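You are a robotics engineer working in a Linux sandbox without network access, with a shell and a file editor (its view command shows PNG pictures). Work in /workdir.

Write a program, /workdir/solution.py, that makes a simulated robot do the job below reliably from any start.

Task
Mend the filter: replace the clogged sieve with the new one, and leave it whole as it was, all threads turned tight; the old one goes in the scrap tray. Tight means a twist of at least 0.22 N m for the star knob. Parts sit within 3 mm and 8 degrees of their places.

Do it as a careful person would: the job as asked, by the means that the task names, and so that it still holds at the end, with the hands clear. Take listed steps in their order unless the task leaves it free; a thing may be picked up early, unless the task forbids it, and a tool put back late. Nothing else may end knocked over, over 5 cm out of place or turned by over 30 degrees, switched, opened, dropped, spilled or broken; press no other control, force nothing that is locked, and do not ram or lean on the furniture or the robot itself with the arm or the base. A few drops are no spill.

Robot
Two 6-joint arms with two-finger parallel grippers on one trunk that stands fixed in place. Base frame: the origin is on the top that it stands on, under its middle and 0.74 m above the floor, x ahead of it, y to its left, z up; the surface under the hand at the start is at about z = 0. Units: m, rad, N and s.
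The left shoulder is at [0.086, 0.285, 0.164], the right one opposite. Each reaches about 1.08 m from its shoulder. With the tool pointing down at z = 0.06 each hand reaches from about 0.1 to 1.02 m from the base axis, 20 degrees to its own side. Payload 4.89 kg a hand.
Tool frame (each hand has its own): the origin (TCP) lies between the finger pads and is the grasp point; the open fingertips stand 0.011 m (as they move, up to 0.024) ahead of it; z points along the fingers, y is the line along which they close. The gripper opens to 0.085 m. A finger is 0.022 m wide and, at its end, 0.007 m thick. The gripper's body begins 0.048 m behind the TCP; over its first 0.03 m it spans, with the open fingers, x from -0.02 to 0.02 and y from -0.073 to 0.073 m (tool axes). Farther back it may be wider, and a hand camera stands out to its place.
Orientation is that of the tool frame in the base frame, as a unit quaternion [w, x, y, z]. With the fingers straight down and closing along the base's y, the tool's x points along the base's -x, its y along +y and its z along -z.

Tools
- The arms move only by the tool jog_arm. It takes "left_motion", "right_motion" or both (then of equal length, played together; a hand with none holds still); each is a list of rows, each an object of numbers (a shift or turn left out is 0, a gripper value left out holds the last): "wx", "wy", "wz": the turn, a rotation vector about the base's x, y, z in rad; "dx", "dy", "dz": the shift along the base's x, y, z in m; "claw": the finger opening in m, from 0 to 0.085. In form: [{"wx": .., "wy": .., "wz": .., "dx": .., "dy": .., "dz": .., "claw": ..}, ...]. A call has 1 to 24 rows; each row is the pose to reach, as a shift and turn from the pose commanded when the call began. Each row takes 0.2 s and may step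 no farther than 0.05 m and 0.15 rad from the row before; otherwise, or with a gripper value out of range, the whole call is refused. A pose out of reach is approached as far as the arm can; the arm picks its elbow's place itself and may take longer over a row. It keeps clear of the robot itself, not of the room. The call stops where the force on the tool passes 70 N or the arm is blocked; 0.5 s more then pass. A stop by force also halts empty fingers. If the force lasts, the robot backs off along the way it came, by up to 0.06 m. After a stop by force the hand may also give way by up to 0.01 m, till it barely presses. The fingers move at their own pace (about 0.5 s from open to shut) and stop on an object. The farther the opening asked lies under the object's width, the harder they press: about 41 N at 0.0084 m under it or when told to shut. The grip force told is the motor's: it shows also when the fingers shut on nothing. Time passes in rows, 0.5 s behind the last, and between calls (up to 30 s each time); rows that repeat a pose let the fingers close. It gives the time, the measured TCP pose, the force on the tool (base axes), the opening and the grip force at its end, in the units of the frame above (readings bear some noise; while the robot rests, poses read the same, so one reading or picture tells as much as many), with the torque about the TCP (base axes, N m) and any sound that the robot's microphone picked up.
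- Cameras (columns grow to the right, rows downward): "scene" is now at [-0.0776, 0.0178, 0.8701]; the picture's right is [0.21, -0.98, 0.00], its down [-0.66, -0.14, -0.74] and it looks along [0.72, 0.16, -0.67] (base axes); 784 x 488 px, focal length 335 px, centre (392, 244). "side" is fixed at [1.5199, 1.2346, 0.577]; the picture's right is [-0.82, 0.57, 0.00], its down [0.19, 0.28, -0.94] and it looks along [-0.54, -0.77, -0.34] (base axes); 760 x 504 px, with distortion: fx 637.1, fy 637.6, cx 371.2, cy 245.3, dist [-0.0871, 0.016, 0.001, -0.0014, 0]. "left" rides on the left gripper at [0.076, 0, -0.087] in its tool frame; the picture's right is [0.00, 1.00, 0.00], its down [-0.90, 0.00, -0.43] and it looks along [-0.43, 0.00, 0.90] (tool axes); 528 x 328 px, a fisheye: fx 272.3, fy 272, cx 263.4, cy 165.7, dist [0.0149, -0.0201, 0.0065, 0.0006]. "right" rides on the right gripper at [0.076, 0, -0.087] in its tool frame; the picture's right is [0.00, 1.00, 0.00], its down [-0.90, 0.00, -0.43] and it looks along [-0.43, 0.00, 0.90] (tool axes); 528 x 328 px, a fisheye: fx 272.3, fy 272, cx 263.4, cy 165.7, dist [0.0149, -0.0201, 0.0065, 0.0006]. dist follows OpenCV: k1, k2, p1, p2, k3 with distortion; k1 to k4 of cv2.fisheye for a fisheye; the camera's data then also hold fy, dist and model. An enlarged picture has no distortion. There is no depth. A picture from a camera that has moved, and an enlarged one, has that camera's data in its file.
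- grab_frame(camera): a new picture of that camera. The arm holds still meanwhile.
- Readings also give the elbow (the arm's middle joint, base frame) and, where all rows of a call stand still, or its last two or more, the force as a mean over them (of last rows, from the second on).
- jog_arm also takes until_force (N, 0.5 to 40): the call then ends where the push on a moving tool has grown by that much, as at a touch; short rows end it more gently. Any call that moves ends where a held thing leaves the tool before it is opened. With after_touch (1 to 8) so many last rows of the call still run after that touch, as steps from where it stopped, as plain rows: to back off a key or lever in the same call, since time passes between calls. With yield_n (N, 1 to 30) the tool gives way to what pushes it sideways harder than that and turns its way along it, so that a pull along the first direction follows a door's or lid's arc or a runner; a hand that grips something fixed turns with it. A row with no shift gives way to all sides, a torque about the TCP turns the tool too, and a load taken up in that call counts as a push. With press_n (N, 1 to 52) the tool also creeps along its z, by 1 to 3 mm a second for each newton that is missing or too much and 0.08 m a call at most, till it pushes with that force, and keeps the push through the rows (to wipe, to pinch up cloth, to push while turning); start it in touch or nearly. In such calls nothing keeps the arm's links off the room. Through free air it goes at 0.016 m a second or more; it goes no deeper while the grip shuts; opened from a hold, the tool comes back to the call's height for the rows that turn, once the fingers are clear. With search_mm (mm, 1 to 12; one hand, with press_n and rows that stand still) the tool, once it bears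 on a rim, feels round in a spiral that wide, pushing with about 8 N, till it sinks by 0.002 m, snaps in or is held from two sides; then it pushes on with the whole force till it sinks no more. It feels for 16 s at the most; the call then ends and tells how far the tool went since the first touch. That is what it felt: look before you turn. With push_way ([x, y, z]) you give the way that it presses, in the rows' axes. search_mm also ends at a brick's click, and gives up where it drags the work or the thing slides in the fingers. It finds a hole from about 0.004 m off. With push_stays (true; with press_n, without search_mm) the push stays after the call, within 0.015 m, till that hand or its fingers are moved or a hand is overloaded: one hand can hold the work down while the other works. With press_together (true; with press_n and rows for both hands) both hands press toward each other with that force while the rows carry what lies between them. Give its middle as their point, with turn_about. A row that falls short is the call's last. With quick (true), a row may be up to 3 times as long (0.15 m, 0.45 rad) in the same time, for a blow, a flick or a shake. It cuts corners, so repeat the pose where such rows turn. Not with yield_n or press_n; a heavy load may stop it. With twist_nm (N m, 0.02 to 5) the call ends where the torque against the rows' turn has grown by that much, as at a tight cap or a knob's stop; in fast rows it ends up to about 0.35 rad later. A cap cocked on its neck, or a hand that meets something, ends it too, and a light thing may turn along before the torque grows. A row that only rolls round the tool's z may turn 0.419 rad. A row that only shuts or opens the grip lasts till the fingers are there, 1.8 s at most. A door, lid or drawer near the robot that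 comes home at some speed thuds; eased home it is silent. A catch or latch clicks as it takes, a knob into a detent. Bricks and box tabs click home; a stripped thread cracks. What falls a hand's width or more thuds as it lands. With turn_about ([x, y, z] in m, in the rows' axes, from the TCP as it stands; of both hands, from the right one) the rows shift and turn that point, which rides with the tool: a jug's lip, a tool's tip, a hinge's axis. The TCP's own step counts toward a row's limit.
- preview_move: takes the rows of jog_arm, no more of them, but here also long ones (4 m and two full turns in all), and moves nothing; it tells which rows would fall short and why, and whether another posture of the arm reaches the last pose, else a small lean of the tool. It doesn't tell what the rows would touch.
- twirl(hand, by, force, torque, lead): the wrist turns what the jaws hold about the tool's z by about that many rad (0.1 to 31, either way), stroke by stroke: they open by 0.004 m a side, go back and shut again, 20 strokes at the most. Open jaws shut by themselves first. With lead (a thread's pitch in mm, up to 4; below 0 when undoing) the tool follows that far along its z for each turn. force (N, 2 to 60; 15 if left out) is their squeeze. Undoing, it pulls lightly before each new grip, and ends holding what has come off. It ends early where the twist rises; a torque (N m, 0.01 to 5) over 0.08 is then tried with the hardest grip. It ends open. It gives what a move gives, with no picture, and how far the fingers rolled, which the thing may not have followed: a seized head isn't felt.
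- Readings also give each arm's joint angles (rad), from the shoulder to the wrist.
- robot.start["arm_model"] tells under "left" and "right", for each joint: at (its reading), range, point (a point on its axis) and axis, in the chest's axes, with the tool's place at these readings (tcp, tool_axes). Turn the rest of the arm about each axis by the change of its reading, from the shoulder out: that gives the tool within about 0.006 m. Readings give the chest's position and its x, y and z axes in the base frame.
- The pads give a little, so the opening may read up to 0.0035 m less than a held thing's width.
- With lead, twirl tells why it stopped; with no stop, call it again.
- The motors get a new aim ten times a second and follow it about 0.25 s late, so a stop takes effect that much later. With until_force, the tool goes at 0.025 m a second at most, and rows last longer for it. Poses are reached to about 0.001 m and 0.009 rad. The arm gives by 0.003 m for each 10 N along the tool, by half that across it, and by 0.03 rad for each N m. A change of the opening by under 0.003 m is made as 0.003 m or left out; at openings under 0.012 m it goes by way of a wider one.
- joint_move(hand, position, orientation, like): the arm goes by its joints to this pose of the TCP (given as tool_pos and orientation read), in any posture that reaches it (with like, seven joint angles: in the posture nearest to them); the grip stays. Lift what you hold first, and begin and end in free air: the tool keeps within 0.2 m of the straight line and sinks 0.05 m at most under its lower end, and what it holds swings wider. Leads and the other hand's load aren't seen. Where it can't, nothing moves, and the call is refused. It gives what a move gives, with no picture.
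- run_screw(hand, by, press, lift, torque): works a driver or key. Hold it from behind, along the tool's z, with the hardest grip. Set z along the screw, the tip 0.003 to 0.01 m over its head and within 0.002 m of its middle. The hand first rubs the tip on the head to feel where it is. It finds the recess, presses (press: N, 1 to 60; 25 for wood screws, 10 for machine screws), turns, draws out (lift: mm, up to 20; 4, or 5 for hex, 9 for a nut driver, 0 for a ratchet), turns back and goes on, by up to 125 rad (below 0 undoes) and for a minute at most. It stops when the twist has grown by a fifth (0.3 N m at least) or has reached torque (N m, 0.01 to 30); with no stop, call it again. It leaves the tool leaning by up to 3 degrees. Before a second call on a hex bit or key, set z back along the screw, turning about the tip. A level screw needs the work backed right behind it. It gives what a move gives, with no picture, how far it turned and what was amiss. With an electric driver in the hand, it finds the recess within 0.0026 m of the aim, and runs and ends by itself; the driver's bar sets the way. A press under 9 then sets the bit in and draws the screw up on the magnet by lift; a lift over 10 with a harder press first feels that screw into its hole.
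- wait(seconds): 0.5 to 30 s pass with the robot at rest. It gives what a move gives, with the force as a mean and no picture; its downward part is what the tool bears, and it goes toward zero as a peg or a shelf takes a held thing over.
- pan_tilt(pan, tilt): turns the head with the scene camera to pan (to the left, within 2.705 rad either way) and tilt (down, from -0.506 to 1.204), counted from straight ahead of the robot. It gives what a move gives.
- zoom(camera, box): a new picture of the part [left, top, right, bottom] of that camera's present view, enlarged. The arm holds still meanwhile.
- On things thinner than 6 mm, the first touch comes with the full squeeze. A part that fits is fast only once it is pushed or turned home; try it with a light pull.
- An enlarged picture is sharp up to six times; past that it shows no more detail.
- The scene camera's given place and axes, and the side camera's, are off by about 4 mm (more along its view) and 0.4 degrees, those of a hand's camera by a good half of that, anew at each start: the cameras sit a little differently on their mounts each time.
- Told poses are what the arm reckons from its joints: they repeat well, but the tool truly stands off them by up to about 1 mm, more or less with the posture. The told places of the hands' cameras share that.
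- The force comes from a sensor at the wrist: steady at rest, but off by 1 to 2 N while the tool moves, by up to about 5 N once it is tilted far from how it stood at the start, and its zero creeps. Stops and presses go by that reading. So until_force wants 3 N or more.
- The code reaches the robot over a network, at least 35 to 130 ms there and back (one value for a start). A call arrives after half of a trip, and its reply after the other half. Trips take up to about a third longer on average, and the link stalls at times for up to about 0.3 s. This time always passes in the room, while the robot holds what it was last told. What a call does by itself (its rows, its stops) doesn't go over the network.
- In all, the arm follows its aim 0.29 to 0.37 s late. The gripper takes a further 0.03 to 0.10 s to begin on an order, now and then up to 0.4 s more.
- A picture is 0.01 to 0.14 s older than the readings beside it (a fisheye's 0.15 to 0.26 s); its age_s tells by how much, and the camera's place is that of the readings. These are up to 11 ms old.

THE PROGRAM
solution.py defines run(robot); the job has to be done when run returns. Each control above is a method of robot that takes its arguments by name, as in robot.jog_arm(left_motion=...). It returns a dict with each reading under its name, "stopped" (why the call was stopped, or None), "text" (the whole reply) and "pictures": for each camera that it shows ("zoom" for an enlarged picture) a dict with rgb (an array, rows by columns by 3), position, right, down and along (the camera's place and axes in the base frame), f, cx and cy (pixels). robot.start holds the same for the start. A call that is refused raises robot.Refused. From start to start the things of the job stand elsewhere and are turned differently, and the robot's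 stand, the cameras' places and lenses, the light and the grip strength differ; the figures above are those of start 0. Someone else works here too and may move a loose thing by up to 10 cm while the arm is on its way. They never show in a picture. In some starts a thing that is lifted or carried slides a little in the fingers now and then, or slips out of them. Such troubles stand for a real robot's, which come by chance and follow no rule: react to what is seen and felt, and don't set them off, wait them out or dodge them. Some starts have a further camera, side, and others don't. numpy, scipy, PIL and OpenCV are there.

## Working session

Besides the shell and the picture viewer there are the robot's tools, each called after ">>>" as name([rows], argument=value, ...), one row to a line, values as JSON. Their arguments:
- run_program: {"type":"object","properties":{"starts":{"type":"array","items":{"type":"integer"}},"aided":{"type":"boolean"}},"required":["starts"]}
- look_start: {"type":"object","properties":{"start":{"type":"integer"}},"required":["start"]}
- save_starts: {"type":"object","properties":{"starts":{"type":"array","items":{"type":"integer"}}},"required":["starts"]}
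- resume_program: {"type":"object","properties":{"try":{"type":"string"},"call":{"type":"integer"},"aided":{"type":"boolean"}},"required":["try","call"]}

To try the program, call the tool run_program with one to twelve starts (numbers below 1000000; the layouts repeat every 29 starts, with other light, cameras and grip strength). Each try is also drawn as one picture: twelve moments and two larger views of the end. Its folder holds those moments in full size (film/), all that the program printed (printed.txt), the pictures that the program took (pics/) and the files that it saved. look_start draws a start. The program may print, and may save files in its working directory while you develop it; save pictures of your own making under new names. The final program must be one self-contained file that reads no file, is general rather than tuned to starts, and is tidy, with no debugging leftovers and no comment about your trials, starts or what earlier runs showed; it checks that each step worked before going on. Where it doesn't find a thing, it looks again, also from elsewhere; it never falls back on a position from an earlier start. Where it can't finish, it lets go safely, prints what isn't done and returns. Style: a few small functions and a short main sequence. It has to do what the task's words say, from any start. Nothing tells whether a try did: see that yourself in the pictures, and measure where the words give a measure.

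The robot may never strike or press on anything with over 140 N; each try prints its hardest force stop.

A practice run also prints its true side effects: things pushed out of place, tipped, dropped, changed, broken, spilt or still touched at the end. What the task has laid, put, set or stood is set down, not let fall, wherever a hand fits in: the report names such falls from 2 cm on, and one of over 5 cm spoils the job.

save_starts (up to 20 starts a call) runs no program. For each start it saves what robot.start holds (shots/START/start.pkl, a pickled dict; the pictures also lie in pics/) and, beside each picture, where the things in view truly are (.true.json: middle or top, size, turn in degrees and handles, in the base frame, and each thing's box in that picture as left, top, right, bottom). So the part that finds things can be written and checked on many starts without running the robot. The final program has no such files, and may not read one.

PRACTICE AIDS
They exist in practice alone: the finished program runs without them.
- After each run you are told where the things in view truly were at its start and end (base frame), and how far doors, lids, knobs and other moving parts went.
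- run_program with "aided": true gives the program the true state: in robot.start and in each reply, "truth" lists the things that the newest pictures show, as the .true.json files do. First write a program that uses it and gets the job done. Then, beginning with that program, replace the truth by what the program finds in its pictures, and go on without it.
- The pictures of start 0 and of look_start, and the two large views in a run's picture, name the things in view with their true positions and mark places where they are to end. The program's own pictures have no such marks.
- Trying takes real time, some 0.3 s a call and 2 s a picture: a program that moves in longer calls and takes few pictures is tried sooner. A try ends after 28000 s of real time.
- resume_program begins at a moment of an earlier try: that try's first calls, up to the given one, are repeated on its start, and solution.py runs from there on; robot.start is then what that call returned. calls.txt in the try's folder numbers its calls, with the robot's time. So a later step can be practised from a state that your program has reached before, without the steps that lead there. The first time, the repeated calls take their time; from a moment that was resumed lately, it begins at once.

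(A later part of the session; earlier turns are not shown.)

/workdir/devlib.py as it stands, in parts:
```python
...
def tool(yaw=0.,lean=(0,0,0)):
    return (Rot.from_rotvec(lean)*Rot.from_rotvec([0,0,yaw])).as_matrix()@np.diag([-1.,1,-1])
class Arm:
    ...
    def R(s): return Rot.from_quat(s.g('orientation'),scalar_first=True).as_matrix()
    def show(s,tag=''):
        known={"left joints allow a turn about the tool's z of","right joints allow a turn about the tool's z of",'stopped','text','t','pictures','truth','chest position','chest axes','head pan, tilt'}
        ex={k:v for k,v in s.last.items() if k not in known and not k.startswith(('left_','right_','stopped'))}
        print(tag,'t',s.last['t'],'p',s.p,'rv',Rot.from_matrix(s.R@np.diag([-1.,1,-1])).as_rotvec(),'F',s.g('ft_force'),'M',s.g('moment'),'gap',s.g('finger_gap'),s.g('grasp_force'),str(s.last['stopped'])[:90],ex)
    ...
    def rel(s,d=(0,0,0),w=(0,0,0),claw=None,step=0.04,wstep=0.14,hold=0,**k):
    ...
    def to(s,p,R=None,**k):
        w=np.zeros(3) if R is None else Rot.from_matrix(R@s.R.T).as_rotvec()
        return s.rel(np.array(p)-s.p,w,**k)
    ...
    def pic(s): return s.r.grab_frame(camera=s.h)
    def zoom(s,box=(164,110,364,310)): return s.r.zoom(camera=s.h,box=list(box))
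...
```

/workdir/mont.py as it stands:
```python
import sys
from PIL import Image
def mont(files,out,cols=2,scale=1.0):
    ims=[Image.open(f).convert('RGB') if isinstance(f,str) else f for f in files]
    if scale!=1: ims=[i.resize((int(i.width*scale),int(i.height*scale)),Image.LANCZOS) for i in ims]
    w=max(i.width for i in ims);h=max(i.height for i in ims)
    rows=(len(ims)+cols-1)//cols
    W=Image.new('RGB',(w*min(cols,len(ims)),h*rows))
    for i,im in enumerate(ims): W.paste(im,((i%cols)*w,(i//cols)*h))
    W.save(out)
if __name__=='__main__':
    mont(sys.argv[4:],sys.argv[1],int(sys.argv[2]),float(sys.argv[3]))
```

```bash
cd /workdir; d=$(ls -d runs/*/ | tail -1); echo $d; cat $d/printed.txt | cut -c1-250 | grep -v '^right_\|^left_\|^chest'; ls $d/pics | grep png | tr '\n' ' '
```

```text
runs/007_start2/
grip t 317.6 p [0.8587 0.2118 0.0857] rv [-0.004  0.    -0.008] F [-0.1 -0.4 -0.1] M [ 0.06 -0.01  0.  ] gap 0.0179 31.8 None {}
up t 319.7 p [0.8586 0.2114 0.0961] rv [-0.002  0.    -0.008] F [ 0.1 -0.2 -0.7] M [ 0.04  0.03 -0.02] gap 0.0179 31.4 None {}
   T clogged sieve [0.859, 0.21, 0.05] 90.0 0 [0.024, 0.077]
up t 322.0 p [0.8591 0.2116 0.1799] rv [-0.002  0.    -0.008] F [ 0.  -0.7 -1.2] M [0.11 0.   0.  ] gap 0.0179 32.5 None {}
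   T clogged sieve [0.859, 0.21, 0.134] 90.0 0 [0.108, 0.16]
up t 323.8 p [0.8592 0.2115 0.2352] rv [-0.002  0.    -0.008] F [ 0.2 -0.3 -0.8] M [ 0.04  0.04 -0.03] gap 0.0179 31.3 None {}
   T clogged sieve [0.859, 0.21, 0.19] 90.0 0 [0.164, 0.216]
tray t 327.5 p [0.9257 0.367  0.2349] rv [-0.006 -0.018 -0.014] F [ 0.  -0.8 -1.2] M [0.13 0.02 0.  ] gap 0.0179 32.2 stopped in row 10 (left hand): the arm was blocked (upper arm on something outside); the c {'left hand out of reach, approached as f
tray t 329.9 p [0.9407 0.3901 0.0933] rv [-0.006 -0.018 -0.012] F [ 1.7 -0.3  5.9] M [0.01 0.05 0.02] gap 0.0179 31.4 None {'hardest press of base, trunk or arm so far': '81 N', 'stops so far': 1}
tray t 331.1 p [0.9404 0.3903 0.0902] rv [-0.006 -0.018 -0.014] F [-0.1 -0.5 -0.7] M [ 0.08 -0.01  0.  ] gap 0.0184 31.4 stopped in row 3 (left hand): the force on the tool changed by as much as was asked; the c {'hardest press of base, trunk or arm 
   T clogged sieve [0.936, 0.387, 0.041] 92.0 23 [0.0, 0.082]
grip t 342.3 p [0.78   0.0502 0.0295] rv [-0.006 -0.018 -0.014] F [-0.2 -0.3  0.5] M [ 0.04 -0.03  0.  ] gap 0.0179 31.5 None {'hardest press of base, trunk or arm so far': '81 N', 'stops so far': 1}
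above 0.004 t 346.8 p [0.8629 0.2116 0.1691] rv [-0.006 -0.018 -0.014] F [ 0.4 -0.6  0.1] M [0.09 0.06 0.01] gap 0.0179 31.7 None {'hardest press of base, trunk or arm so far': '81 N', 'stops so far': 1}
  ins t 348.5 p [0.8633 0.2115 0.1635] rv [-0.006 -0.018 -0.014] F [ 0.2 -0.5  0.3] M [0.05 0.03 0.  ] gap 0.0179 31.4 stopped in row 6 (left hand): the force on the tool changed by as much as was asked; the c {'hardest press of base, trunk or arm so
   T coarse strainer [0.862, 0.21, 0.143] 90.0 0 [0.134, 0.152]
   T suction filter [0.859, 0.21, 0.067] 90.0 0 [0.0, 0.134]
above 0.003 t 349.6 p [0.862  0.2116 0.1675] rv [-0.006 -0.018 -0.014] F [ 0.2 -0.3 -0.7] M [ 0.04  0.03 -0.01] gap 0.0179 31.9 None {'hardest press of base, trunk or arm so far': '81 N', 'stops so far': 1}
  ins t 351.2 p [0.8619 0.2113 0.1627] rv [-0.006 -0.018 -0.014] F [-0.2 -0.7  0.7] M [0.09 0.04 0.  ] gap 0.0179 32.0 stopped in row 6 (left hand): the force on the tool changed by as much as was asked; the c {'hardest press of base, trunk or arm so
   T coarse strainer [0.861, 0.21, 0.142] 90.0 0 [0.133, 0.151]
   T suction filter [0.859, 0.21, 0.067] 90.0 0 [0.0, 0.134]
above 0.002 t 352.3 p [0.8609 0.2112 0.1679] rv [-0.006 -0.018 -0.014] F [ 0.1 -0.5 -0.7] M [0.08 0.02 0.  ] gap 0.0179 31.3 None {'hardest press of base, trunk or arm so far': '81 N', 'stops so far': 1}
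  ins t 354.8 p [0.861  0.211  0.1502] rv [-0.006 -0.018 -0.014] F [ 0.  -0.3  0.1] M [0.06 0.07 0.01] gap 0.0179 31.3 None {'hardest press of base, trunk or arm so far': '81 N', 'stops so far': 1}
   T coarse strainer [0.86, 0.21, 0.13] 90.0 0 [0.12, 0.139]
   T suction filter [0.859, 0.21, 0.067] 90.0 0 [0.0, 0.134]
above 0.0015 t 355.9 p [0.8609 0.211  0.168 ] rv [-0.006 -0.018 -0.014] F [ 0.3 -0.1 -0.8] M [ 0.    0.05 -0.01] gap 0.0179 32.0 None {'hardest press of base, trunk or arm so far': '81 N', 'stops so far': 1}
  ins t 358.6 p [0.8603 0.2109 0.1497] rv [-0.006 -0.018 -0.014] F [ 0.2 -0.9  0. ] M [0.12 0.05 0.02] gap 0.0179 31.9 None {'hardest press of base, trunk or arm so far': '81 N', 'stops so far': 1}
   T coarse strainer [0.859, 0.21, 0.129] 90.0 0 [0.12, 0.138]
   T suction filter [0.859, 0.21, 0.067] 90.0 0 [0.0, 0.134]
above 0.001 t 359.7 p [0.8603 0.2118 0.1679] rv [-0.006 -0.018 -0.012] F [-0.1 -0.6 -0.8] M [ 0.08 -0.02  0.  ] gap 0.0179 32.3 None {'hardest press of base, trunk or arm so far': '81 N', 'stops so far': 1}
  ins t 362.2 p [0.8599 0.2115 0.1507] rv [-0.006 -0.018 -0.014] F [-0.2 -0.5  0.2] M [ 0.07 -0.02  0.02] gap 0.0179 31.7 None {'hardest press of base, trunk or arm so far': '81 N', 'stops so far': 1}
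   T coarse strainer [0.858, 0.21, 0.13] 90.0 0 [0.121, 0.139]
   T suction filter [0.859, 0.21, 0.067] 90.0 0 [0.0, 0.134]
108_zoom.png 113_zoom.png 115_zoom.png 117_zoom.png 118_zoom.png 124_zoom.png 127_zoom.png 130_zoom.png 138_zoom.png 141_zoom.png 145_zoom.png 148_zoom.png 151_zoom.png 
```

```bash
cd /workdir; cat > e1.py <<'E'
import cv2,time
def proj(c,P):
    P=np.atleast_2d(P)-c['position']
    q=np.stack([P@c['right'],P@c['down'],P@c['along']],1)
    K=np.array([[c['f'],0,c['cx']],[0,c.get('fy',c['f']),c['cy']],[0,0,1]])
    n=q[:,:2]/q[:,2:]
    return cv2.fisheye.distortPoints(n[:,None],K,c['dist'])[:,0]
def zoomat(a,P,r):
    c=dict(a.r.start['pictures'][a.h]);R=a.R
    c.update(position=a.p+R@[.076,0,-.087],right=R[:,1],down=R@[-.902,0,-.432],along=R@[-.432,0,.902])
    u,v=proj(c,P)[0];h=r*c['f']/np.linalg.norm(P-c['position'])
    return a.zoom([int(max(0,u-h)),int(max(0,v-h)),int(min(528,u+h)),int(min(328,v+h))])
def run(robot):
    a=Arm(robot,'left');b=Arm(robot,'right')
    k=np.array([t for t in robot.start['truth'] if t['name']=='star knob'][0]['centre'])
    b.to([*b.p[:2],0.42]);b.to([0.45,-0.45,0.45])
    a.to([*a.p[:2],0.45])
    for p in ([0.65,0.52,0.48],[0.65,0.25,0.48],[0.55,0.0,0.48]):
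        a.to(p,tool(0),claw=0.0,hold=2);a.show();a.pic()
    a.to([0.78,k[1],0.36],claw=0.06,hold=2);a.pic();zoomat(a,np.array([*k[:2],0.11]),0.08)
    for yaw,z in ((0,0.19),(1.4,0.25),(2.8,0.19),(1.4,0.19),(-1.4,0.19)):
        a.to([k[0],k[1],z]);a.rel(w=(0,0,yaw-Rot.from_matrix(a.R@np.diag([-1.,1,-1])).as_rotvec()[2]),hold=2,wstep=0.4);a.show();zoomat(a,np.array([*k[:2],0.12]),0.06)
E
cat devlib.py e1.py > solution.py
```

```text
(no output)
```

>>> run_program(starts=[0,1,3,4,5,7,10,15,20,22,25,27], aided=true)

```text
start 0: the program ran to its end; ended at 34 s after 27 calls; force stops 0; side effects: none; picture: runs/008_start0/film.png
truly, at the start (base frame, m): new sieve middle [0.781, 0.002, 0.026], turned 71.0 degrees; coarse strainer middle [0.86, 0.21, 0.075], turned 90.0 degrees; splash baffle middle [0.86, 0.21, 0.093], turned 90.0 degrees; filter lid middle [0.86, 0.21, 0.099], turned 90.0 degrees; star knob middle [0.86, 0.21, 0.131], turned 90.0 degrees; scrap tray top [0.926, 0.465, 0.004], turned 94.0 degrees; leaflet middle [0.557, 0.242, 0.133], turned 94.0 degrees; mask box middle [0.48, -0.29, 0.04], turned 94.0 degrees; suction filter middle [0.86, 0.21, 0.067], turned 90.0 degrees
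truly, at the end (base frame, m): new sieve middle [0.781, 0.002, 0.026], turned 71.0 degrees; coarse strainer middle [0.86, 0.21, 0.075], turned 90.0 degrees; splash baffle middle [0.86, 0.21, 0.093], turned 90.0 degrees; filter lid middle [0.86, 0.21, 0.099], turned 90.0 degrees; star knob middle [0.86, 0.21, 0.131], turned 90.0 degrees; clogged sieve middle [0.86, 0.21, 0.04], turned 90.0 degrees; scrap tray top [0.926, 0.465, 0.004], turned 94.0 degrees; suction filter middle [0.86, 0.21, 0.067], turned 90.0 degrees; leaflet middle [0.557, 0.242, 0.133], turned 94.0 degrees; scrap tray middle [0.926, 0.465, 0.014], turned 94.0 degrees; mask box middle [0.48, -0.29, 0.04], turned 94.0 degrees; pumice tub middle [0.286, -0.56, 0.05], turned -70.0 degrees
 t 7.7 p [0.6497 0.5206 0.4796] rv [-0.002 -0.002  0.   ] F [-0.4 -0.9 -0.4] M [ 0.11 -0.08 -0.01] gap 0.0 32.6 None {}
 t 10.5 p [0.6506 0.2496 0.4799] rv [0.002 0.008 0.   ] F [-0.1  0.1 -0.3] M [-0.02 -0.01 -0.02] gap 0.0 32.9 None {}
 t 13.2 p [0.55   0.0005 0.4795] rv [0.002 0.    0.002] F [-0.5  0.  -0.6] M [ 0.   -0.05 -0.01] gap 0.0 33.1 None {}
 t 19.8 p [0.8593 0.2104 0.1909] rv [ 0.002 -0.002  0.   ] F [-0.1 -0.4  0.2] M [ 0.01 -0.03 -0.03] gap 0.0604 0.0 None {}
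 t 23.1 p [0.86   0.2099 0.2493] rv [0.0043 0.0022 1.4023] F [-0.2 -0.6 -0.1] M [ 0.07 -0.05 -0.04] gap 0.0604 0.0 None {}
 t 26.6 p [0.8603 0.2099 0.1902] rv [ 0.0057 -0.0028  2.8021] F [-0.4 -0.5 -0.2] M [ 0.05 -0.09 -0.01] gap 0.0604 0.2 None {}
 t 29.8 p [0.8603 0.2098 0.1902] rv [ 0.0022 -0.0065  1.3979] F [-0.3 -0.4 -0.5] M [ 0.05 -0.05 -0.01] gap 0.0604 0.1 None {}
 t 33.5 p [0.8597 0.2098 0.19  ] rv [-0.0065 -0.0043 -1.3966] F [-0.5 -0.6  0.2] M [ 0.07 -0.09 -0.01] gap 0.0604 0.0 None {}

start 1: the program ran to its end; ended at 32 s after 27 calls; force stops 0; side effects: none; picture: runs/008_start1/film.png
truly, at the start (base frame, m): new sieve middle [1.003, 0.014, 0.026], turned 44.0 degrees; splash baffle middle [0.86, 0.21, 0.093], turned 90.0 degrees; filter lid middle [0.86, 0.21, 0.099], turned 90.0 degrees; star knob middle [0.86, 0.21, 0.131], turned 90.0 degrees; scrap tray top [0.946, 0.415, 0.004], turned 71.0 degrees; leaflet middle [0.564, 0.295, 0.133], turned 74.0 degrees; mask box middle [0.48, -0.29, 0.04], turned 94.0 degrees
truly, at the end (base frame, m): new sieve middle [1.003, 0.014, 0.026], turned 44.0 degrees; coarse strainer middle [0.86, 0.21, 0.075], turned 90.0 degrees; splash baffle middle [0.86, 0.21, 0.093], turned 90.0 degrees; filter lid middle [0.86, 0.21, 0.099], turned 90.0 degrees; star knob middle [0.86, 0.21, 0.131], turned 90.0 degrees; clogged sieve middle [0.86, 0.21, 0.04], turned 90.0 degrees; scrap tray top [0.946, 0.415, 0.004], turned 71.0 degrees; suction filter middle [0.86, 0.21, 0.067], turned 90.0 degrees; scrap tray middle [0.946, 0.415, 0.014], turned 71.0 degrees; leaflet middle [0.564, 0.295, 0.133], turned 74.0 degrees; mask box middle [0.48, -0.29, 0.04], turned 94.0 degrees; pumice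 tub middle [0.286, -0.56, 0.05], turned -70.0 degrees
 t 7.3 p [0.6507 0.5205 0.48  ] rv [0.002 0.    0.002] F [-0.1 -0.7  0.1] M [ 0.11 -0.04 -0.02] gap 0.0 29.3 None {}
 t 9.9 p [0.6496 0.2499 0.4797] rv [-0.002  0.    -0.006] F [ 0.  -0.2  0.1] M [ 0.04 -0.01  0.  ] gap 0.0 29.6 None {}
 t 12.5 p [0.5499 0.0001 0.4808] rv [-0.002  0.004  0.004] F [0.3 0.  0.2] M [ 0.01  0.02 -0.02] gap 0.0 29.3 None {}
 t 18.7 p [0.8593 0.2094 0.1903] rv [-0.002  0.002  0.004] F [-0.2 -0.8  0.6] M [ 0.11 -0.02  0.02] gap 0.0601 0.0 None {}
 t 21.7 p [0.8603 0.2096 0.25  ] rv [-0.0043  0.0022  1.3923] F [ 0.  -0.3  0. ] M [ 0.06 -0.01  0.  ] gap 0.0601 0.1 None {}
 t 24.8 p [0.8601 0.2107 0.1906] rv [-0.0085  0.      2.8021] F [ 0.4 -0.5  0.4] M [0.07 0.04 0.  ] gap 0.0603 0.1 None {}
 t 27.7 p [0.8602 0.2097 0.1898] rv [-0.0065  0.      1.4023] F [ 0.1 -0.6 -0.1] M [0.09 0.   0.  ] gap 0.0603 0.0 None {}
 t 31.4 p [0.8594 0.2101 0.1897] rv [-0.0022  0.0065 -1.3995] F [ 0.  -0.3  0.1] M [ 0.04 -0.02  0.  ] gap 0.0601 0.0 None {}

start 3: the program ran to its end; ended at 31 s after 27 calls; force stops 0; side effects: none; picture: runs/008_start3/film.png
truly, at the start (base frame, m): new sieve middle [0.985, 0.043, 0.026], turned 19.0 degrees; coarse strainer middle [0.86, 0.21, 0.075], turned 90.0 degrees; splash baffle middle [0.86, 0.21, 0.093], turned 90.0 degrees; filter lid middle [0.86, 0.21, 0.099], turned 90.0 degrees; star knob middle [0.86, 0.21, 0.131], turned 90.0 degrees; scrap tray top [0.927, 0.411, 0.004], turned 88.0 degrees; leaflet middle [0.586, 0.279, 0.133], turned 88.0 degrees; mask box middle [0.48, -0.29, 0.04], turned 94.0 degrees
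truly, at the end (base frame, m): new sieve middle [0.985, 0.043, 0.026], turned 19.0 degrees; coarse strainer middle [0.86, 0.21, 0.075], turned 90.0 degrees; splash baffle middle [0.86, 0.21, 0.093], turned 90.0 degrees; filter lid middle [0.86, 0.21, 0.099], turned 90.0 degrees; star knob middle [0.86, 0.21, 0.131], turned 90.0 degrees; clogged sieve middle [0.86, 0.21, 0.04], turned 90.0 degrees; scrap tray top [0.927, 0.411, 0.004], turned 88.0 degrees; suction filter middle [0.86, 0.21, 0.067], turned 90.0 degrees; scrap tray middle [0.927, 0.411, 0.014], turned 88.0 degrees; leaflet middle [0.586, 0.279, 0.133], turned 88.0 degrees; mask box middle [0.48, -0.29, 0.04], turned 94.0 degrees; pumice tub middle [0.286, -0.56, 0.05], turned -70.0 degrees
 t 7.3 p [0.6507 0.5206 0.4795] rv [ 0.    -0.002  0.   ] F [-0.4  0.   0. ] M [ 0.   -0.05  0.01] gap 0.0 23.7 None {}
 t 9.8 p [0.65   0.2499 0.48  ] rv [ 0.    -0.002  0.   ] F [-0.1  1.1  0.7] M [-0.16  0.    0.  ] gap 0.0 23.5 None {}
 t 12.4 p [ 0.5496 -0.      0.4801] rv [0.    0.006 0.   ] F [-0.1  0.7  0.4] M [-0.09  0.    0.  ] gap 0.0 23.0 None {}
 t 18.4 p [0.8602 0.2101 0.1899] rv [0.002 0.004 0.   ] F [-0.2  0.6  0.5] M [-0.08 -0.02  0.  ] gap 0.0604 0.0 None {}
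 t 21.4 p [0.86   0.2099 0.2497] rv [-0.0022  0.0043  1.3966] F [0.  0.1 0.8] M [-0.01  0.01  0.  ] gap 0.0604 0.0 None {}
 t 24.5 p [0.8602 0.2098 0.1906] rv [-0.0057  0.0057  2.8021] F [0.  0.5 0.2] M [-0.06  0.01  0.  ] gap 0.0604 0.0 None {}
 t 27.3 p [0.8601 0.2099 0.1895] rv [-0.0022  0.0065  1.3995] F [0.3 0.2 0.3] M [-0.02  0.04  0.  ] gap 0.0604 0.1 None {}
 t 30.7 p [0.8601 0.2096 0.1902] rv [ 0.0043  0.0043 -1.3995] F [-0.6 -0.1  0.2] M [ 0.02 -0.08  0.01] gap 0.0604 0.1 None {}

start 4: the program ran to its end; ended at 30 s after 27 calls; force stops 0; side effects: none; picture: runs/008_start4/film.png
truly, at the start (base frame, m): new sieve middle [0.959, -0.044, 0.026], turned -97.0 degrees; coarse strainer middle [0.86, 0.21, 0.075], turned 90.0 degrees; splash baffle middle [0.86, 0.21, 0.093], turned 90.0 degrees; filter lid middle [0.86, 0.21, 0.099], turned 90.0 degrees; star knob middle [0.86, 0.21, 0.131], turned 90.0 degrees; scrap tray top [0.926, 0.402, 0.004], turned 76.0 degrees; leaflet middle [0.617, 0.2, 0.133], turned 85.0 degrees; mask box middle [0.48, -0.29, 0.04], turned 94.0 degrees
truly, at the end (base frame, m): new sieve middle [0.959, -0.044, 0.026], turned -97.0 degrees; coarse strainer middle [0.86, 0.21, 0.075], turned 90.0 degrees; splash baffle middle [0.86, 0.21, 0.093], turned 90.0 degrees; filter lid middle [0.86, 0.21, 0.099], turned 90.0 degrees; star knob middle [0.86, 0.21, 0.131], turned 90.0 degrees; clogged sieve middle [0.86, 0.21, 0.04], turned 90.0 degrees; scrap tray top [0.926, 0.402, 0.004], turned 76.0 degrees; suction filter middle [0.86, 0.21, 0.067], turned 90.0 degrees; leaflet middle [0.617, 0.2, 0.133], turned 85.0 degrees; scrap tray middle [0.926, 0.402, 0.014], turned 76.0 degrees;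 mask box middle [0.48, -0.29, 0.04], turned 94.0 degrees; pumice tub middle [0.286, -0.56, 0.05], turned -70.0 degrees
 t 6.6 p [0.6501 0.5201 0.4793] rv [0. 0. 0.] F [-0.3  0.  -0.7] M [-0.01 -0.06  0.  ] gap 0.0 19.9 None {}
 t 9.2 p [0.65   0.25   0.4805] rv [0. 0. 0.] F [-0.5  0.2 -0.2] M [-0.03 -0.04  0.01] gap 0.0 20.1 None {}
 t 11.7 p [ 0.5499 -0.0002  0.4801] rv [0. 0. 0.] F [-0.2  0.1 -0.2] M [ 0.   -0.01  0.  ] gap 0.0 19.8 None {}
 t 17.8 p [0.8603 0.2099 0.19  ] rv [ 0.    -0.002 -0.002] F [-0.3 -0.5  0.3] M [ 0.06 -0.04  0.  ] gap 0.0595 0.0 None {}
 t 20.8 p [0.8596 0.2097 0.2497] rv [0.0022 0.     1.4066] F [-0.4 -0.5 -0.3] M [ 0.07 -0.05  0.  ] gap 0.0595 0.1 None {}
 t 23.9 p [0.8602 0.2103 0.1902] rv [0.0028 0.0028 2.7958] F [ 0.   0.3 -0.3] M [-0.04  0.    0.01] gap 0.0595 0.0 None {}
 t 26.7 p [0.8602 0.2103 0.1902] rv [0.0022 0.     1.3995] F [ 0.  -0.4 -0.5] M [ 0.06 -0.01  0.01] gap 0.0595 0.1 None {}
 t 30.1 p [0.8603 0.2098 0.1902] rv [ 0.     -0.0022 -1.3938] F [-0.8  0.2  0. ] M [-0.02 -0.12  0.  ] gap 0.0595 0.0 None {}

start 5: the program ran to its end; ended at 31 s after 27 calls; force stops 0; side effects: none; picture: runs/008_start5/film.png
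truly, at the start (base frame, m): new sieve middle [0.999, 0.019, 0.026], turned -8.0 degrees; coarse strainer middle [0.86, 0.21, 0.075], turned 90.0 degrees; splash baffle middle [0.86, 0.21, 0.093], turned 90.0 degrees; filter lid middle [0.86, 0.21, 0.099], turned 90.0 degrees; star knob middle [0.86, 0.21, 0.131], turned 90.0 degrees; scrap tray top [0.878, 0.429, 0.004], turned 72.0 degrees; mask box middle [0.48, -0.29, 0.04], turned 94.0 degrees; scrap tray middle [0.878, 0.429, 0.014], turned 72.0 degrees; leaflet middle [0.571, 0.159, 0.133], turned 100.0 degrees
truly, at the end (base frame, m): new sieve middle [0.999, 0.019, 0.026], turned -8.0 degrees; coarse strainer middle [0.86, 0.21, 0.075], turned 90.0 degrees; splash baffle middle [0.86, 0.21, 0.093], turned 90.0 degrees; filter lid middle [0.86, 0.21, 0.099], turned 90.0 degrees; star knob middle [0.86, 0.21, 0.131], turned 90.0 degrees; clogged sieve middle [0.86, 0.21, 0.04], turned 90.0 degrees; scrap tray top [0.878, 0.429, 0.004], turned 72.0 degrees; suction filter middle [0.86, 0.21, 0.067], turned 90.0 degrees; scrap tray middle [0.878, 0.429, 0.014], turned 72.0 degrees; leaflet middle [0.571, 0.159, 0.133], turned 100.0 degrees; mask box middle [0.48, -0.29, 0.04], turned 94.0 degrees; pumice tub middle [0.286, -0.56, 0.05], turned -70.0 degrees
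 t 6.5 p [0.6502 0.5206 0.48  ] rv [0.    0.006 0.   ] F [ 0.  -0.2 -0.2] M [ 0.02  0.   -0.01] gap 0.0 27.7 None {}
 t 9.1 p [0.6497 0.25   0.48  ] rv [-0.002 -0.008  0.   ] F [0.3 0.4 0. ] M [-0.06  0.05  0.01] gap 0.0 27.4 None {}
 t 11.7 p [ 0.5502 -0.      0.48  ] rv [-0.002  0.004  0.   ] F [0.4 0.8 0.5] M [-0.12  0.08  0.  ] gap 0.0 27.5 None {}
 t 17.8 p [0.8593 0.2094 0.1904] rv [0.    0.004 0.   ] F [0.1 0.  1.1] M [-0.01  0.02  0.01] gap 0.06 0.1 None {}
 t 21.0 p [0.8603 0.2098 0.25  ] rv [-0.0022  0.0022  1.3995] F [-0.1 -0.6  0.3] M [ 0.07 -0.02  0.  ] gap 0.06 0.1 None {}
 t 24.1 p [0.8601 0.211  0.19  ] rv [-0.0085  0.      2.7998] F [ 0.  -0.2  1.3] M [ 0.03 -0.02  0.03] gap 0.06 0.0 None {}
 t 27.0 p [0.8596 0.2095 0.1901] rv [-0.0043  0.0022  1.4023] F [ 0.3 -0.1  0.5] M [0.   0.03 0.02] gap 0.06 0.0 None {}
 t 30.7 p [0.8603 0.2097 0.1897] rv [ 0.0022  0.0065 -1.4023] F [0.1 0.1 0.1] M [-0.01  0.05  0.  ] gap 0.06 0.1 None {}

start 7: the program ran to its end; ended at 32 s after 27 calls; force stops 0; side effects: none; picture: runs/008_start7/film.png
truly, at the start (base frame, m): new sieve middle [0.917, 0.044, 0.026], turned -87.0 degrees; coarse strainer middle [0.86, 0.21, 0.075], turned 90.0 degrees; splash baffle middle [0.86, 0.21, 0.093], turned 90.0 degrees; filter lid middle [0.86, 0.21, 0.099], turned 90.0 degrees; star knob middle [0.86, 0.21, 0.131], turned 90.0 degrees; scrap tray top [0.821, 0.486, 0.004], turned 91.0 degrees; leaflet middle [0.615, 0.106, 0.133], turned 109.0 degrees; mask box middle [0.48, -0.29, 0.04], turned 94.0 degrees
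truly, at the end (base frame, m): new sieve middle [0.917, 0.044, 0.026], turned -87.0 degrees; coarse strainer middle [0.86, 0.21, 0.075], turned 90.0 degrees; splash baffle middle [0.86, 0.21, 0.093], turned 90.0 degrees; filter lid middle [0.86, 0.21, 0.099], turned 90.0 degrees; star knob middle [0.86, 0.21, 0.131], turned 90.0 degrees; clogged sieve middle [0.86, 0.21, 0.04], turned 90.0 degrees; scrap tray top [0.821, 0.486, 0.004], turned 91.0 degrees; suction filter middle [0.86, 0.21, 0.067], turned 90.0 degrees; leaflet middle [0.615, 0.106, 0.133], turned 109.0 degrees; scrap tray middle [0.821, 0.486, 0.014], turned 91.0 degrees; mask box middle [0.48, -0.29, 0.04], turned 94.0 degrees; pumice tub middle [0.286, -0.56, 0.05], turned -70.0 degrees
 t 7.7 p [0.6506 0.5198 0.4796] rv [0. 0. 0.] F [-0.5 -0.7 -0.2] M [ 0.07 -0.11 -0.03] gap 0.0 33.0 None {}
 t 10.3 p [0.6498 0.2504 0.4803] rv [0. 0. 0.] F [-0.3 -0.3  0.3] M [ 0.02 -0.06 -0.01] gap 0.0 33.0 None {}
 t 12.9 p [ 0.5503 -0.0002  0.4794] rv [0. 0. 0.] F [-0.6  0.6 -0.2] M [-0.1  -0.09 -0.01] gap 0.0 32.5 None {}
 t 19.2 p [0.86   0.2098 0.1903] rv [ 0.    -0.002  0.   ] F [-0.4  0.   0.2] M [-0.02 -0.06 -0.01] gap 0.0597 0.0 None {}
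 t 22.4 p [0.8596 0.2102 0.2493] rv [0.0022 0.     1.3995] F [-0.1  0.5 -0.4] M [-0.09 -0.02 -0.02] gap 0.0597 0.1 None {}
 t 25.5 p [0.86   0.2101 0.1904] rv [0.     0.0057 2.7998] F [-1.1  0.3  0.2] M [-0.06 -0.17 -0.01] gap 0.0597 0.0 None {}
 t 28.4 p [0.8603 0.2098 0.1906] rv [ 0.0022 -0.0022  1.4023] F [-0.5  0.   0. ] M [ 0.02 -0.12 -0.01] gap 0.0597 0.1 None {}
 t 32.3 p [0.8601 0.2104 0.1897] rv [ 0.0022  0.0022 -1.4023] F [-0.3 -0.4 -0.2] M [ 0.04 -0.07 -0.01] gap 0.0597 0.1 None {}

start 10: the program ran to its end; ended at 31 s after 27 calls; force stops 0; side effects: none; picture: runs/008_start10/film.png
truly, at the start (base frame, m): new sieve middle [0.928, 0.035, 0.026], turned 178.0 degrees; coarse strainer middle [0.86, 0.21, 0.075], turned 90.0 degrees; splash baffle middle [0.86, 0.21, 0.093], turned 90.0 degrees; filter lid middle [0.86, 0.21, 0.099], turned 90.0 degrees; star knob middle [0.86, 0.21, 0.131], turned 90.0 degrees; scrap tray top [0.956, 0.417, 0.004], turned 122.0 degrees; leaflet middle [0.631, 0.308, 0.133], turned 79.0 degrees; mask box middle [0.48, -0.29, 0.04], turned 94.0 degrees; suction filter middle [0.86, 0.21, 0.067], turned 90.0 degrees; scrap tray middle [0.956, 0.417, 0.014], turned 122.0 degrees
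truly, at the end (base frame, m): new sieve middle [0.928, 0.035, 0.026], turned 178.0 degrees; coarse strainer middle [0.86, 0.21, 0.075], turned 90.0 degrees; splash baffle middle [0.86, 0.21, 0.093], turned 90.0 degrees; filter lid middle [0.86, 0.21, 0.099], turned 90.0 degrees; star knob middle [0.86, 0.21, 0.131], turned 90.0 degrees; clogged sieve middle [0.86, 0.21, 0.04], turned 90.0 degrees; scrap tray top [0.956, 0.417, 0.004], turned 122.0 degrees; suction filter middle [0.86, 0.21, 0.067], turned 90.0 degrees; leaflet middle [0.631, 0.308, 0.133], turned 79.0 degrees; scrap tray middle [0.956, 0.417, 0.014], turned 122.0 degrees; mask box middle [0.48, -0.29, 0.04], turned 94.0 degrees; pumice tub middle [0.286, -0.56, 0.05], turned -70.0 degrees
 t 7.4 p [0.6502 0.5207 0.4805] rv [-0.002  0.     0.   ] F [-0.4 -0.4  0.1] M [ 0.05 -0.07  0.  ] gap 0.0 34.9 None {}
 t 9.9 p [0.6501 0.2499 0.4797] rv [-0.002  0.    -0.002] F [-0.4 -0.1 -0.1] M [ 0.   -0.05  0.  ] gap 0.0 34.9 None {}
 t 12.7 p [ 0.5503 -0.      0.4804] rv [-0.002  0.     0.   ] F [ 0.1 -0.1 -0.1] M [0.03 0.04 0.01] gap 0.0 34.3 None {}
 t 18.8 p [0.8601 0.2099 0.1902] rv [ 0.006  0.    -0.002] F [-0.2 -0.5  0. ] M [ 0.06 -0.03  0.  ] gap 0.0609 0.1 None {}
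 t 21.9 p [0.8602 0.2097 0.2501] rv [0.0044 0.0044 1.4051] F [-0.2 -0.4 -0.4] M [ 0.05 -0.02 -0.02] gap 0.0609 0.0 None {}
 t 25.1 p [0.8602 0.2102 0.1899] rv [0.0057 0.0085 2.804 ] F [ 0.1 -0.6 -0.5] M [0.08 0.01 0.  ] gap 0.0609 0.2 None {}
 t 28.0 p [0.8601 0.21   0.1898] rv [0.0065 0.0043 1.3995] F [ 0.1 -0.5 -0.1] M [ 0.08  0.02 -0.01] gap 0.0609 0.0 None {}
 t 31.4 p [0.86   0.2099 0.1903] rv [ 0.0043 -0.0043 -1.4023] F [-0.1 -0.7  0. ] M [ 0.1   0.   -0.01] gap 0.0609 0.1 None {}

start 15: the program ran to its end; ended at 33 s after 27 calls; force stops 0; side effects: none; picture: runs/008_start15/film.png
truly, at the start (base frame, m): new sieve middle [0.843, 0.03, 0.026], turned -95.0 degrees; coarse strainer middle [0.86, 0.26, 0.075], turned 90.0 degrees; splash baffle middle [0.86, 0.26, 0.093], turned 90.0 degrees; filter lid middle [0.86, 0.26, 0.099], turned 90.0 degrees; star knob middle [0.86, 0.26, 0.131], turned 90.0 degrees; scrap tray top [0.971, 0.493, 0.004], turned 85.0 degrees; leaflet middle [0.596, 0.169, 0.133], turned 72.0 degrees; mask box middle [0.48, -0.24, 0.04], turned 94.0 degrees
truly, at the end (base frame, m): new sieve middle [0.843, 0.03, 0.026], turned -95.0 degrees; coarse strainer middle [0.86, 0.26, 0.075], turned 90.0 degrees; splash baffle middle [0.86, 0.26, 0.093], turned 90.0 degrees; filter lid middle [0.86, 0.26, 0.099], turned 90.0 degrees; star knob middle [0.86, 0.26, 0.131], turned 90.0 degrees; clogged sieve middle [0.86, 0.26, 0.04], turned 90.0 degrees; scrap tray top [0.971, 0.493, 0.004], turned 85.0 degrees; suction filter middle [0.86, 0.26, 0.067], turned 90.0 degrees; leaflet middle [0.596, 0.169, 0.133], turned 72.0 degrees; scrap tray middle [0.971, 0.493, 0.014], turned 85.0 degrees; pumice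 tub middle [0.286, -0.51, 0.05], turned -70.0 degrees
 t 7.6 p [0.6502 0.5203 0.4799] rv [0. 0. 0.] F [ 0.1  0.4 -0.5] M [-0.07  0.01 -0.02] gap 0.0 27.2 None {}
 t 10.3 p [0.6494 0.25   0.4797] rv [0. 0. 0.] F [-0.5  0.3  0.1] M [-0.05 -0.08 -0.01] gap 0.0 27.1 None {}
 t 13.0 p [0.5501 0.     0.4798] rv [0.002 0.    0.   ] F [0.6 0.8 0. ] M [-0.11  0.09 -0.01] gap 0.0 26.8 None {}
 t 19.6 p [0.8597 0.2595 0.1902] rv [ 0.     0.    -0.002] F [-0.5  0.1  0.2] M [-0.02 -0.08 -0.02] gap 0.0604 0.1 None {}
 t 22.8 p [0.8604 0.2604 0.2502] rv [0.0022 0.     1.3995] F [-0.1  0.4 -0.2] M [-0.07 -0.03 -0.01] gap 0.0604 0.1 None {}
 t 26.2 p [0.8601 0.2593 0.1897] rv [-0.0057 -0.0028  2.8041] F [ 0.   0.7 -0.1] M [-0.09  0.   -0.01] gap 0.0604 0.1 None {}
 t 29.2 p [0.8599 0.2604 0.1898] rv [-0.0065  0.      1.4023] F [-0.1  0.6  0. ] M [-0.09 -0.03 -0.01] gap 0.0604 0.0 None {}
 t 33.0 p [0.8599 0.26   0.1901] rv [-0.0022  0.0043 -1.4023] F [-0.3  0.  -0.3] M [ 0.01 -0.06  0.  ] gap 0.0604 0.1 None {}

start 20: the program ran to its end; ended at 33 s after 27 calls; force stops 0; side effects: none; picture: runs/008_start20/film.png
truly, at the start (base frame, m): new sieve middle [0.919, 0.007, 0.026], turned -54.0 degrees; coarse strainer middle [0.86, 0.21, 0.075], turned 90.0 degrees; splash baffle middle [0.86, 0.21, 0.093], turned 90.0 degrees; filter lid middle [0.86, 0.21, 0.099], turned 90.0 degrees; star knob middle [0.86, 0.21, 0.131], turned 90.0 degrees; scrap tray top [0.938, 0.45, 0.004], turned 100.0 degrees; leaflet middle [0.654, 0.242, 0.133], turned 97.0 degrees; mask box middle [0.48, -0.29, 0.04], turned 94.0 degrees
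truly, at the end (base frame, m): new sieve middle [0.919, 0.007, 0.026], turned -54.0 degrees; coarse strainer middle [0.86, 0.21, 0.075], turned 90.0 degrees; splash baffle middle [0.86, 0.21, 0.093], turned 90.0 degrees; filter lid middle [0.86, 0.21, 0.099], turned 90.0 degrees; star knob middle [0.86, 0.21, 0.131], turned 90.0 degrees; clogged sieve middle [0.86, 0.21, 0.04], turned 90.0 degrees; scrap tray top [0.938, 0.45, 0.004], turned 100.0 degrees; suction filter middle [0.86, 0.21, 0.067], turned 90.0 degrees; leaflet middle [0.654, 0.242, 0.133], turned 97.0 degrees; scrap tray middle [0.938, 0.45, 0.014], turned 100.0 degrees; mask box middle [0.48, -0.29, 0.04], turned 94.0 degrees; pumice tub middle [0.286, -0.56, 0.05], turned -70.0 degrees
 t 7.4 p [0.6499 0.5205 0.48  ] rv [ 0.    -0.002  0.   ] F [ 0.  -0.2  0.2] M [ 0.01  0.   -0.01] gap 0.0 30.2 None {}
 t 10.1 p [0.6505 0.2497 0.4798] rv [-0.002  0.     0.   ] F [0.1 0.5 0.6] M [-0.07  0.02  0.01] gap 0.0 29.6 None {}
 t 12.8 p [0.5497 0.0001 0.48  ] rv [-0.002  0.     0.   ] F [-0.3 -0.1  0.2] M [ 0.01 -0.04  0.01] gap 0.0 30.0 None {}
 t 19.3 p [0.8596 0.2095 0.1903] rv [-0.002  0.002  0.   ] F [-0.5  0.4 -0.2] M [-0.06 -0.05  0.  ] gap 0.0605 0.0 None {}
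 t 22.6 p [0.8603 0.2106 0.2497] rv [0.     0.0043 1.4023] F [-0.2  0.5  0.1] M [-0.07 -0.02  0.02] gap 0.0605 0.1 None {}
 t 25.8 p [0.8601 0.2092 0.1898] rv [-0.0028  0.0057  2.7958] F [-0.4 -0.4  0.8] M [ 0.05 -0.05 -0.01] gap 0.0605 0.0 None {}
 t 28.9 p [0.8598 0.2103 0.1898] rv [0.     0.0043 1.4023] F [-0.2  0.   0.2] M [-0.02 -0.03  0.  ] gap 0.0605 0.0 None {}
 t 32.8 p [0.8596 0.2103 0.1905] rv [-0.0022  0.0022 -1.4023] F [-0.5  1.1  0.8] M [-0.16 -0.05  0.01] gap 0.0605 0.0 None {}

start 22: the program ran to its end; ended at 31 s after 27 calls; force stops 0; side effects: none; picture: runs/008_start22/film.png
truly, at the start (base frame, m): new sieve middle [0.814, 0.029, 0.026], turned -141.0 degrees; coarse strainer middle [0.86, 0.26, 0.075], turned 90.0 degrees; splash baffle middle [0.86, 0.26, 0.093], turned 90.0 degrees; filter lid middle [0.86, 0.26, 0.099], turned 90.0 degrees; star knob middle [0.86, 0.26, 0.131], turned 90.0 degrees; scrap tray top [0.855, 0.485, 0.004], turned 122.0 degrees; leaflet middle [0.627, 0.299, 0.133], turned 97.0 degrees; mask box middle [0.48, -0.24, 0.04], turned 94.0 degrees
truly, at the end (base frame, m): new sieve middle [0.814, 0.029, 0.026], turned -141.0 degrees; coarse strainer middle [0.86, 0.26, 0.075], turned 90.0 degrees; splash baffle middle [0.86, 0.26, 0.093], turned 90.0 degrees; filter lid middle [0.86, 0.26, 0.099], turned 90.0 degrees; star knob middle [0.86, 0.26, 0.131], turned 90.0 degrees; clogged sieve middle [0.86, 0.26, 0.04], turned 90.0 degrees; scrap tray top [0.855, 0.485, 0.004], turned 122.0 degrees; suction filter middle [0.86, 0.26, 0.067], turned 90.0 degrees; leaflet middle [0.627, 0.299, 0.133], turned 97.0 degrees; scrap tray middle [0.855, 0.485, 0.014], turned 122.0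 degrees; pumice tub middle [0.286, -0.51, 0.05], turned -70.0 degrees
 t 7.8 p [0.6508 0.5204 0.4801] rv [ 0.    -0.004  0.   ] F [-0.2 -0.3  0. ] M [ 0.03 -0.03  0.  ] gap 0.0 26.9 None {}
 t 10.3 p [0.6496 0.2495 0.4802] rv [0.002 0.004 0.   ] F [0.  0.  0.2] M [0. 0. 0.] gap 0.0 27.2 None {}
 t 12.8 p [ 0.5499 -0.0004  0.48  ] rv [0.002 0.004 0.   ] F [-0.1  0.1  0.4] M [-0.02  0.   -0.01] gap 0.0 27.6 None {}
 t 18.9 p [0.8601 0.2601 0.19  ] rv [0.002 0.004 0.   ] F [-0.1 -0.3  0.1] M [ 0.03 -0.01  0.  ] gap 0.0604 0.1 None {}
 t 21.8 p [0.8596 0.26   0.2497] rv [0.     0.0043 1.3979] F [ 0.2 -0.4  0.3] M [0.03 0.02 0.  ] gap 0.0604 0.1 None {}
 t 24.8 p [0.8604 0.2599 0.1899] rv [-0.0028 -0.0028  2.8041] F [-0.1  0.  -0.1] M [ 0.   -0.03  0.  ] gap 0.0604 0.2 None {}
 t 27.5 p [0.8604 0.2598 0.1899] rv [-0.0043 -0.0022  1.3995] F [-0.1  0.1 -0.1] M [-0.03 -0.01  0.  ] gap 0.0604 0.1 None {}
 t 30.8 p [0.859  0.2607 0.1907] rv [-0.0043  0.0043 -1.4023] F [ 0.1 -0.4 -0.1] M [ 0.06  0.01 -0.01] gap 0.0604 0.0 None {}

start 25: the program ran to its end; ended at 30 s after 27 calls; force stops 0; side effects: none; picture: runs/008_start25/film.png
truly, at the start (base frame, m): new sieve middle [0.904, -0.006, 0.026], turned 53.0 degrees; coarse strainer middle [0.86, 0.21, 0.075], turned 90.0 degrees; splash baffle middle [0.86, 0.21, 0.093], turned 90.0 degrees; filter lid middle [0.86, 0.21, 0.099], turned 90.0 degrees; star knob middle [0.86, 0.21, 0.131], turned 90.0 degrees; scrap tray top [0.873, 0.496, 0.004], turned 93.0 degrees; leaflet middle [0.627, 0.27, 0.133], turned 73.0 degrees; mask box middle [0.48, -0.29, 0.04], turned 94.0 degrees; scrap tray middle [0.873, 0.496, 0.014], turned 93.0 degrees
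truly, at the end (base frame, m): new sieve middle [0.904, -0.006, 0.026], turned 53.0 degrees; coarse strainer middle [0.86, 0.21, 0.075], turned 90.0 degrees; splash baffle middle [0.86, 0.21, 0.093], turned 90.0 degrees; filter lid middle [0.86, 0.21, 0.099], turned 90.0 degrees; star knob middle [0.86, 0.21, 0.131], turned 90.0 degrees; clogged sieve middle [0.86, 0.21, 0.04], turned 90.0 degrees; scrap tray top [0.873, 0.496, 0.004], turned 93.0 degrees; suction filter middle [0.86, 0.21, 0.067], turned 90.0 degrees; leaflet middle [0.627, 0.27, 0.133], turned 73.0 degrees; scrap tray middle [0.873, 0.496, 0.014], turned 93.0 degrees; mask box middle [0.48, -0.29, 0.04], turned 94.0 degrees; pumice tub middle [0.286, -0.56, 0.05], turned -70.0 degrees
 t 6.8 p [0.6506 0.5207 0.4798] rv [-0.002  0.006  0.   ] F [ 0.3 -0.7  0.2] M [0.09 0.03 0.01] gap 0.0 21.4 None {}
 t 9.3 p [0.6499 0.2496 0.4801] rv [-0.002 -0.006  0.   ] F [ 0.3 -0.4 -0.3] M [0.06 0.05 0.01] gap 0.0 20.8 None {}
 t 11.8 p [ 0.5504 -0.      0.4798] rv [ 0.006 -0.002  0.   ] F [ 0.6 -0.2 -0.3] M [0.04 0.1  0.  ] gap 0.0 20.8 None {}
 t 17.8 p [0.8602 0.2097 0.1897] rv [0.006 0.002 0.   ] F [-0.4  0.   0.9] M [-0.01 -0.05  0.  ] gap 0.0596 0.0 None {}
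 t 20.8 p [0.8602 0.2095 0.2505] rv [0.0022 0.0065 1.3979] F [-0.3 -0.2  0.1] M [ 0.05 -0.04  0.  ] gap 0.0596 0.1 None {}
 t 23.8 p [0.8601 0.2108 0.1898] rv [-0.0028  0.0114  2.804 ] F [-0.1 -0.6  0.6] M [ 0.09 -0.02  0.01] gap 0.0596 0.0 None {}
 t 26.6 p [0.8596 0.2094 0.1896] rv [0.0022 0.0065 1.3995] F [ 0.5 -0.7  0.7] M [ 0.1   0.07 -0.01] gap 0.0596 0.1 None {}
 t 29.9 p [0.8604 0.2099 0.1903] rv [ 0.0044 -0.0044 -1.4051] F [ 0.4 -0.5  0.3] M [0.08 0.05 0.  ] gap 0.0596 0.1 None {}

start 27: the program ran to its end; ended at 32 s after 27 calls; force stops 0; side effects: none; picture: runs/008_start27/film.png
truly, at the start (base frame, m): new sieve middle [0.817, -0.013, 0.026], turned 122.0 degrees; coarse strainer middle [0.86, 0.21, 0.075], turned 90.0 degrees; splash baffle middle [0.86, 0.21, 0.093], turned 90.0 degrees; filter lid middle [0.86, 0.21, 0.099], turned 90.0 degrees; star knob middle [0.86, 0.21, 0.131], turned 90.0 degrees; scrap tray top [0.905, 0.428, 0.004], turned 89.0 degrees; mask box middle [0.48, -0.29, 0.04], turned 94.0 degrees; leaflet middle [0.607, 0.078, 0.133], turned 83.0 degrees
truly, at the end (base frame, m): new sieve middle [0.817, -0.013, 0.026], turned 122.0 degrees; coarse strainer middle [0.86, 0.21, 0.075], turned 90.0 degrees; splash baffle middle [0.86, 0.21, 0.093], turned 90.0 degrees; filter lid middle [0.86, 0.21, 0.099], turned 90.0 degrees; star knob middle [0.86, 0.21, 0.131], turned 90.0 degrees; clogged sieve middle [0.86, 0.21, 0.04], turned 90.0 degrees; scrap tray top [0.905, 0.428, 0.004], turned 89.0 degrees; suction filter middle [0.86, 0.21, 0.067], turned 90.0 degrees; scrap tray middle [0.905, 0.428, 0.014], turned 89.0 degrees; leaflet middle [0.607, 0.078, 0.133], turned 83.0 degrees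; mask box middle [0.48, -0.29, 0.04], turned 94.0 degrees; pumice tub middle [0.286, -0.56, 0.05], turned -70.0 degrees
 t 7.2 p [0.6498 0.5203 0.4801] rv [ 0.    -0.002  0.   ] F [-0.1 -0.5  0.1] M [ 0.05 -0.02 -0.02] gap 0.0 32.5 None {}
 t 9.8 p [0.6496 0.2497 0.4806] rv [ 0.    -0.002  0.   ] F [-0.1  0.2  0. ] M [-0.03  0.01 -0.01] gap 0.0 32.4 None {}
 t 12.4 p [ 0.5504 -0.0002  0.4799] rv [-0.002  0.006  0.   ] F [-0.7  0.1  0.1] M [-0.01 -0.09  0.  ] gap 0.0 32.1 None {}
 t 18.7 p [0.8599 0.2098 0.1909] rv [-0.002  0.006  0.   ] F [-0.6  0.   0.2] M [-0.03 -0.09  0.  ] gap 0.0605 0.1 None {}
 t 21.9 p [0.8599 0.2098 0.2498] rv [-0.0044  0.0065  1.4051] F [-0.3  0.  -0.7] M [ 0.   -0.05  0.  ] gap 0.0605 0.0 None {}
 t 25.0 p [0.8601 0.2099 0.19  ] rv [-0.0085  0.0028  2.7939] F [ 0.1 -0.2  0.1] M [0.01 0.02 0.  ] gap 0.0605 0.0 None {}
 t 28.0 p [0.8602 0.21   0.1899] rv [-0.0044  0.0065  1.4051] F [ 0.1 -0.1 -0.1] M [0. 0. 0.] gap 0.0605 0.1 None {}
 t 31.8 p [0.8594 0.2097 0.1898] rv [ 0.0022  0.0087 -1.4023] F [-0.7 -0.3 -0.2] M [ 0.02 -0.1   0.01] gap 0.0605 0.1 None {}
```

```bash
cd /workdir; d=$(ls -d runs/*/ | tail -1); echo $d; cat $d/printed.txt | cut -c1-250 | grep -v '^right_\|^left_\|^chest'; ls $d/pics | grep png | tr '\n' ' '
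```

```text
runs/008_start7/
 t 7.7 p [0.6506 0.5198 0.4796] rv [0. 0. 0.] F [-0.5 -0.7 -0.2] M [ 0.07 -0.11 -0.03] gap 0.0 33.0 None {}
 t 10.3 p [0.6498 0.2504 0.4803] rv [0. 0. 0.] F [-0.3 -0.3  0.3] M [ 0.02 -0.06 -0.01] gap 0.0 33.0 None {}
 t 12.9 p [ 0.5503 -0.0002  0.4794] rv [0. 0. 0.] F [-0.6  0.6 -0.2] M [-0.1  -0.09 -0.01] gap 0.0 32.5 None {}
 t 19.2 p [0.86   0.2098 0.1903] rv [ 0.    -0.002  0.   ] F [-0.4  0.   0.2] M [-0.02 -0.06 -0.01] gap 0.0597 0.0 None {}
 t 22.4 p [0.8596 0.2102 0.2493] rv [0.0022 0.     1.3995] F [-0.1  0.5 -0.4] M [-0.09 -0.02 -0.02] gap 0.0597 0.1 None {}
 t 25.5 p [0.86   0.2101 0.1904] rv [0.     0.0057 2.7998] F [-1.1  0.3  0.2] M [-0.06 -0.17 -0.01] gap 0.0597 0.0 None {}
 t 28.4 p [0.8603 0.2098 0.1906] rv [ 0.0022 -0.0022  1.4023] F [-0.5  0.   0. ] M [ 0.02 -0.12 -0.01] gap 0.0597 0.1 None {}
 t 32.3 p [0.8601 0.2104 0.1897] rv [ 0.0022  0.0022 -1.4023] F [-0.3 -0.4 -0.2] M [ 0.04 -0.07 -0.01] gap 0.0597 0.1 None {}
000_left.png 000_right.png 000_scene.png 000_side.png 006_left.png 008_left.png 011_left.png 013_left.png 014_zoom.png 018_zoom.png 021_zoom.png 025_zoom.png 028_zoom.png 032_zoom.png 
```

```bash
cd /workdir; python3 mont.py view/a.png 3 1 $(for s in 0 4 5 7 15; do for k in 011 008 006; do echo runs/008_start$s/pics/${k}_left.png; done; done); python3 mont.py view/b.png 6 0.55 $(for s in 0 4 5 7; do for k in 014 018 021 025 028 032; do echo runs/008_start$s/pics/${k}_zoom.png; done; done)
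```

```text
Traceback (most recent call last):
  File "/workdir/mont.py", line 12, in <module>
    mont(sys.argv[4:],sys.argv[1],int(sys.argv[2]),float(sys.argv[3]))
    ~~~~^^^^^^^^^^^^^^^^^^^^^^^^^^^^^^^^^^^^^^^^^^^^^^^^^^^^^^^^^^^^^^
  File "/workdir/mont.py", line 4, in mont
    ims=[Image.open(f).convert('RGB') if isinstance(f,str) else f for f in files]
         ~~~~~~~~~~^^^
FileNotFoundError: [Errno 2] No such file or directory: 'runs/008_start0/pics/028_zoom.png'
```

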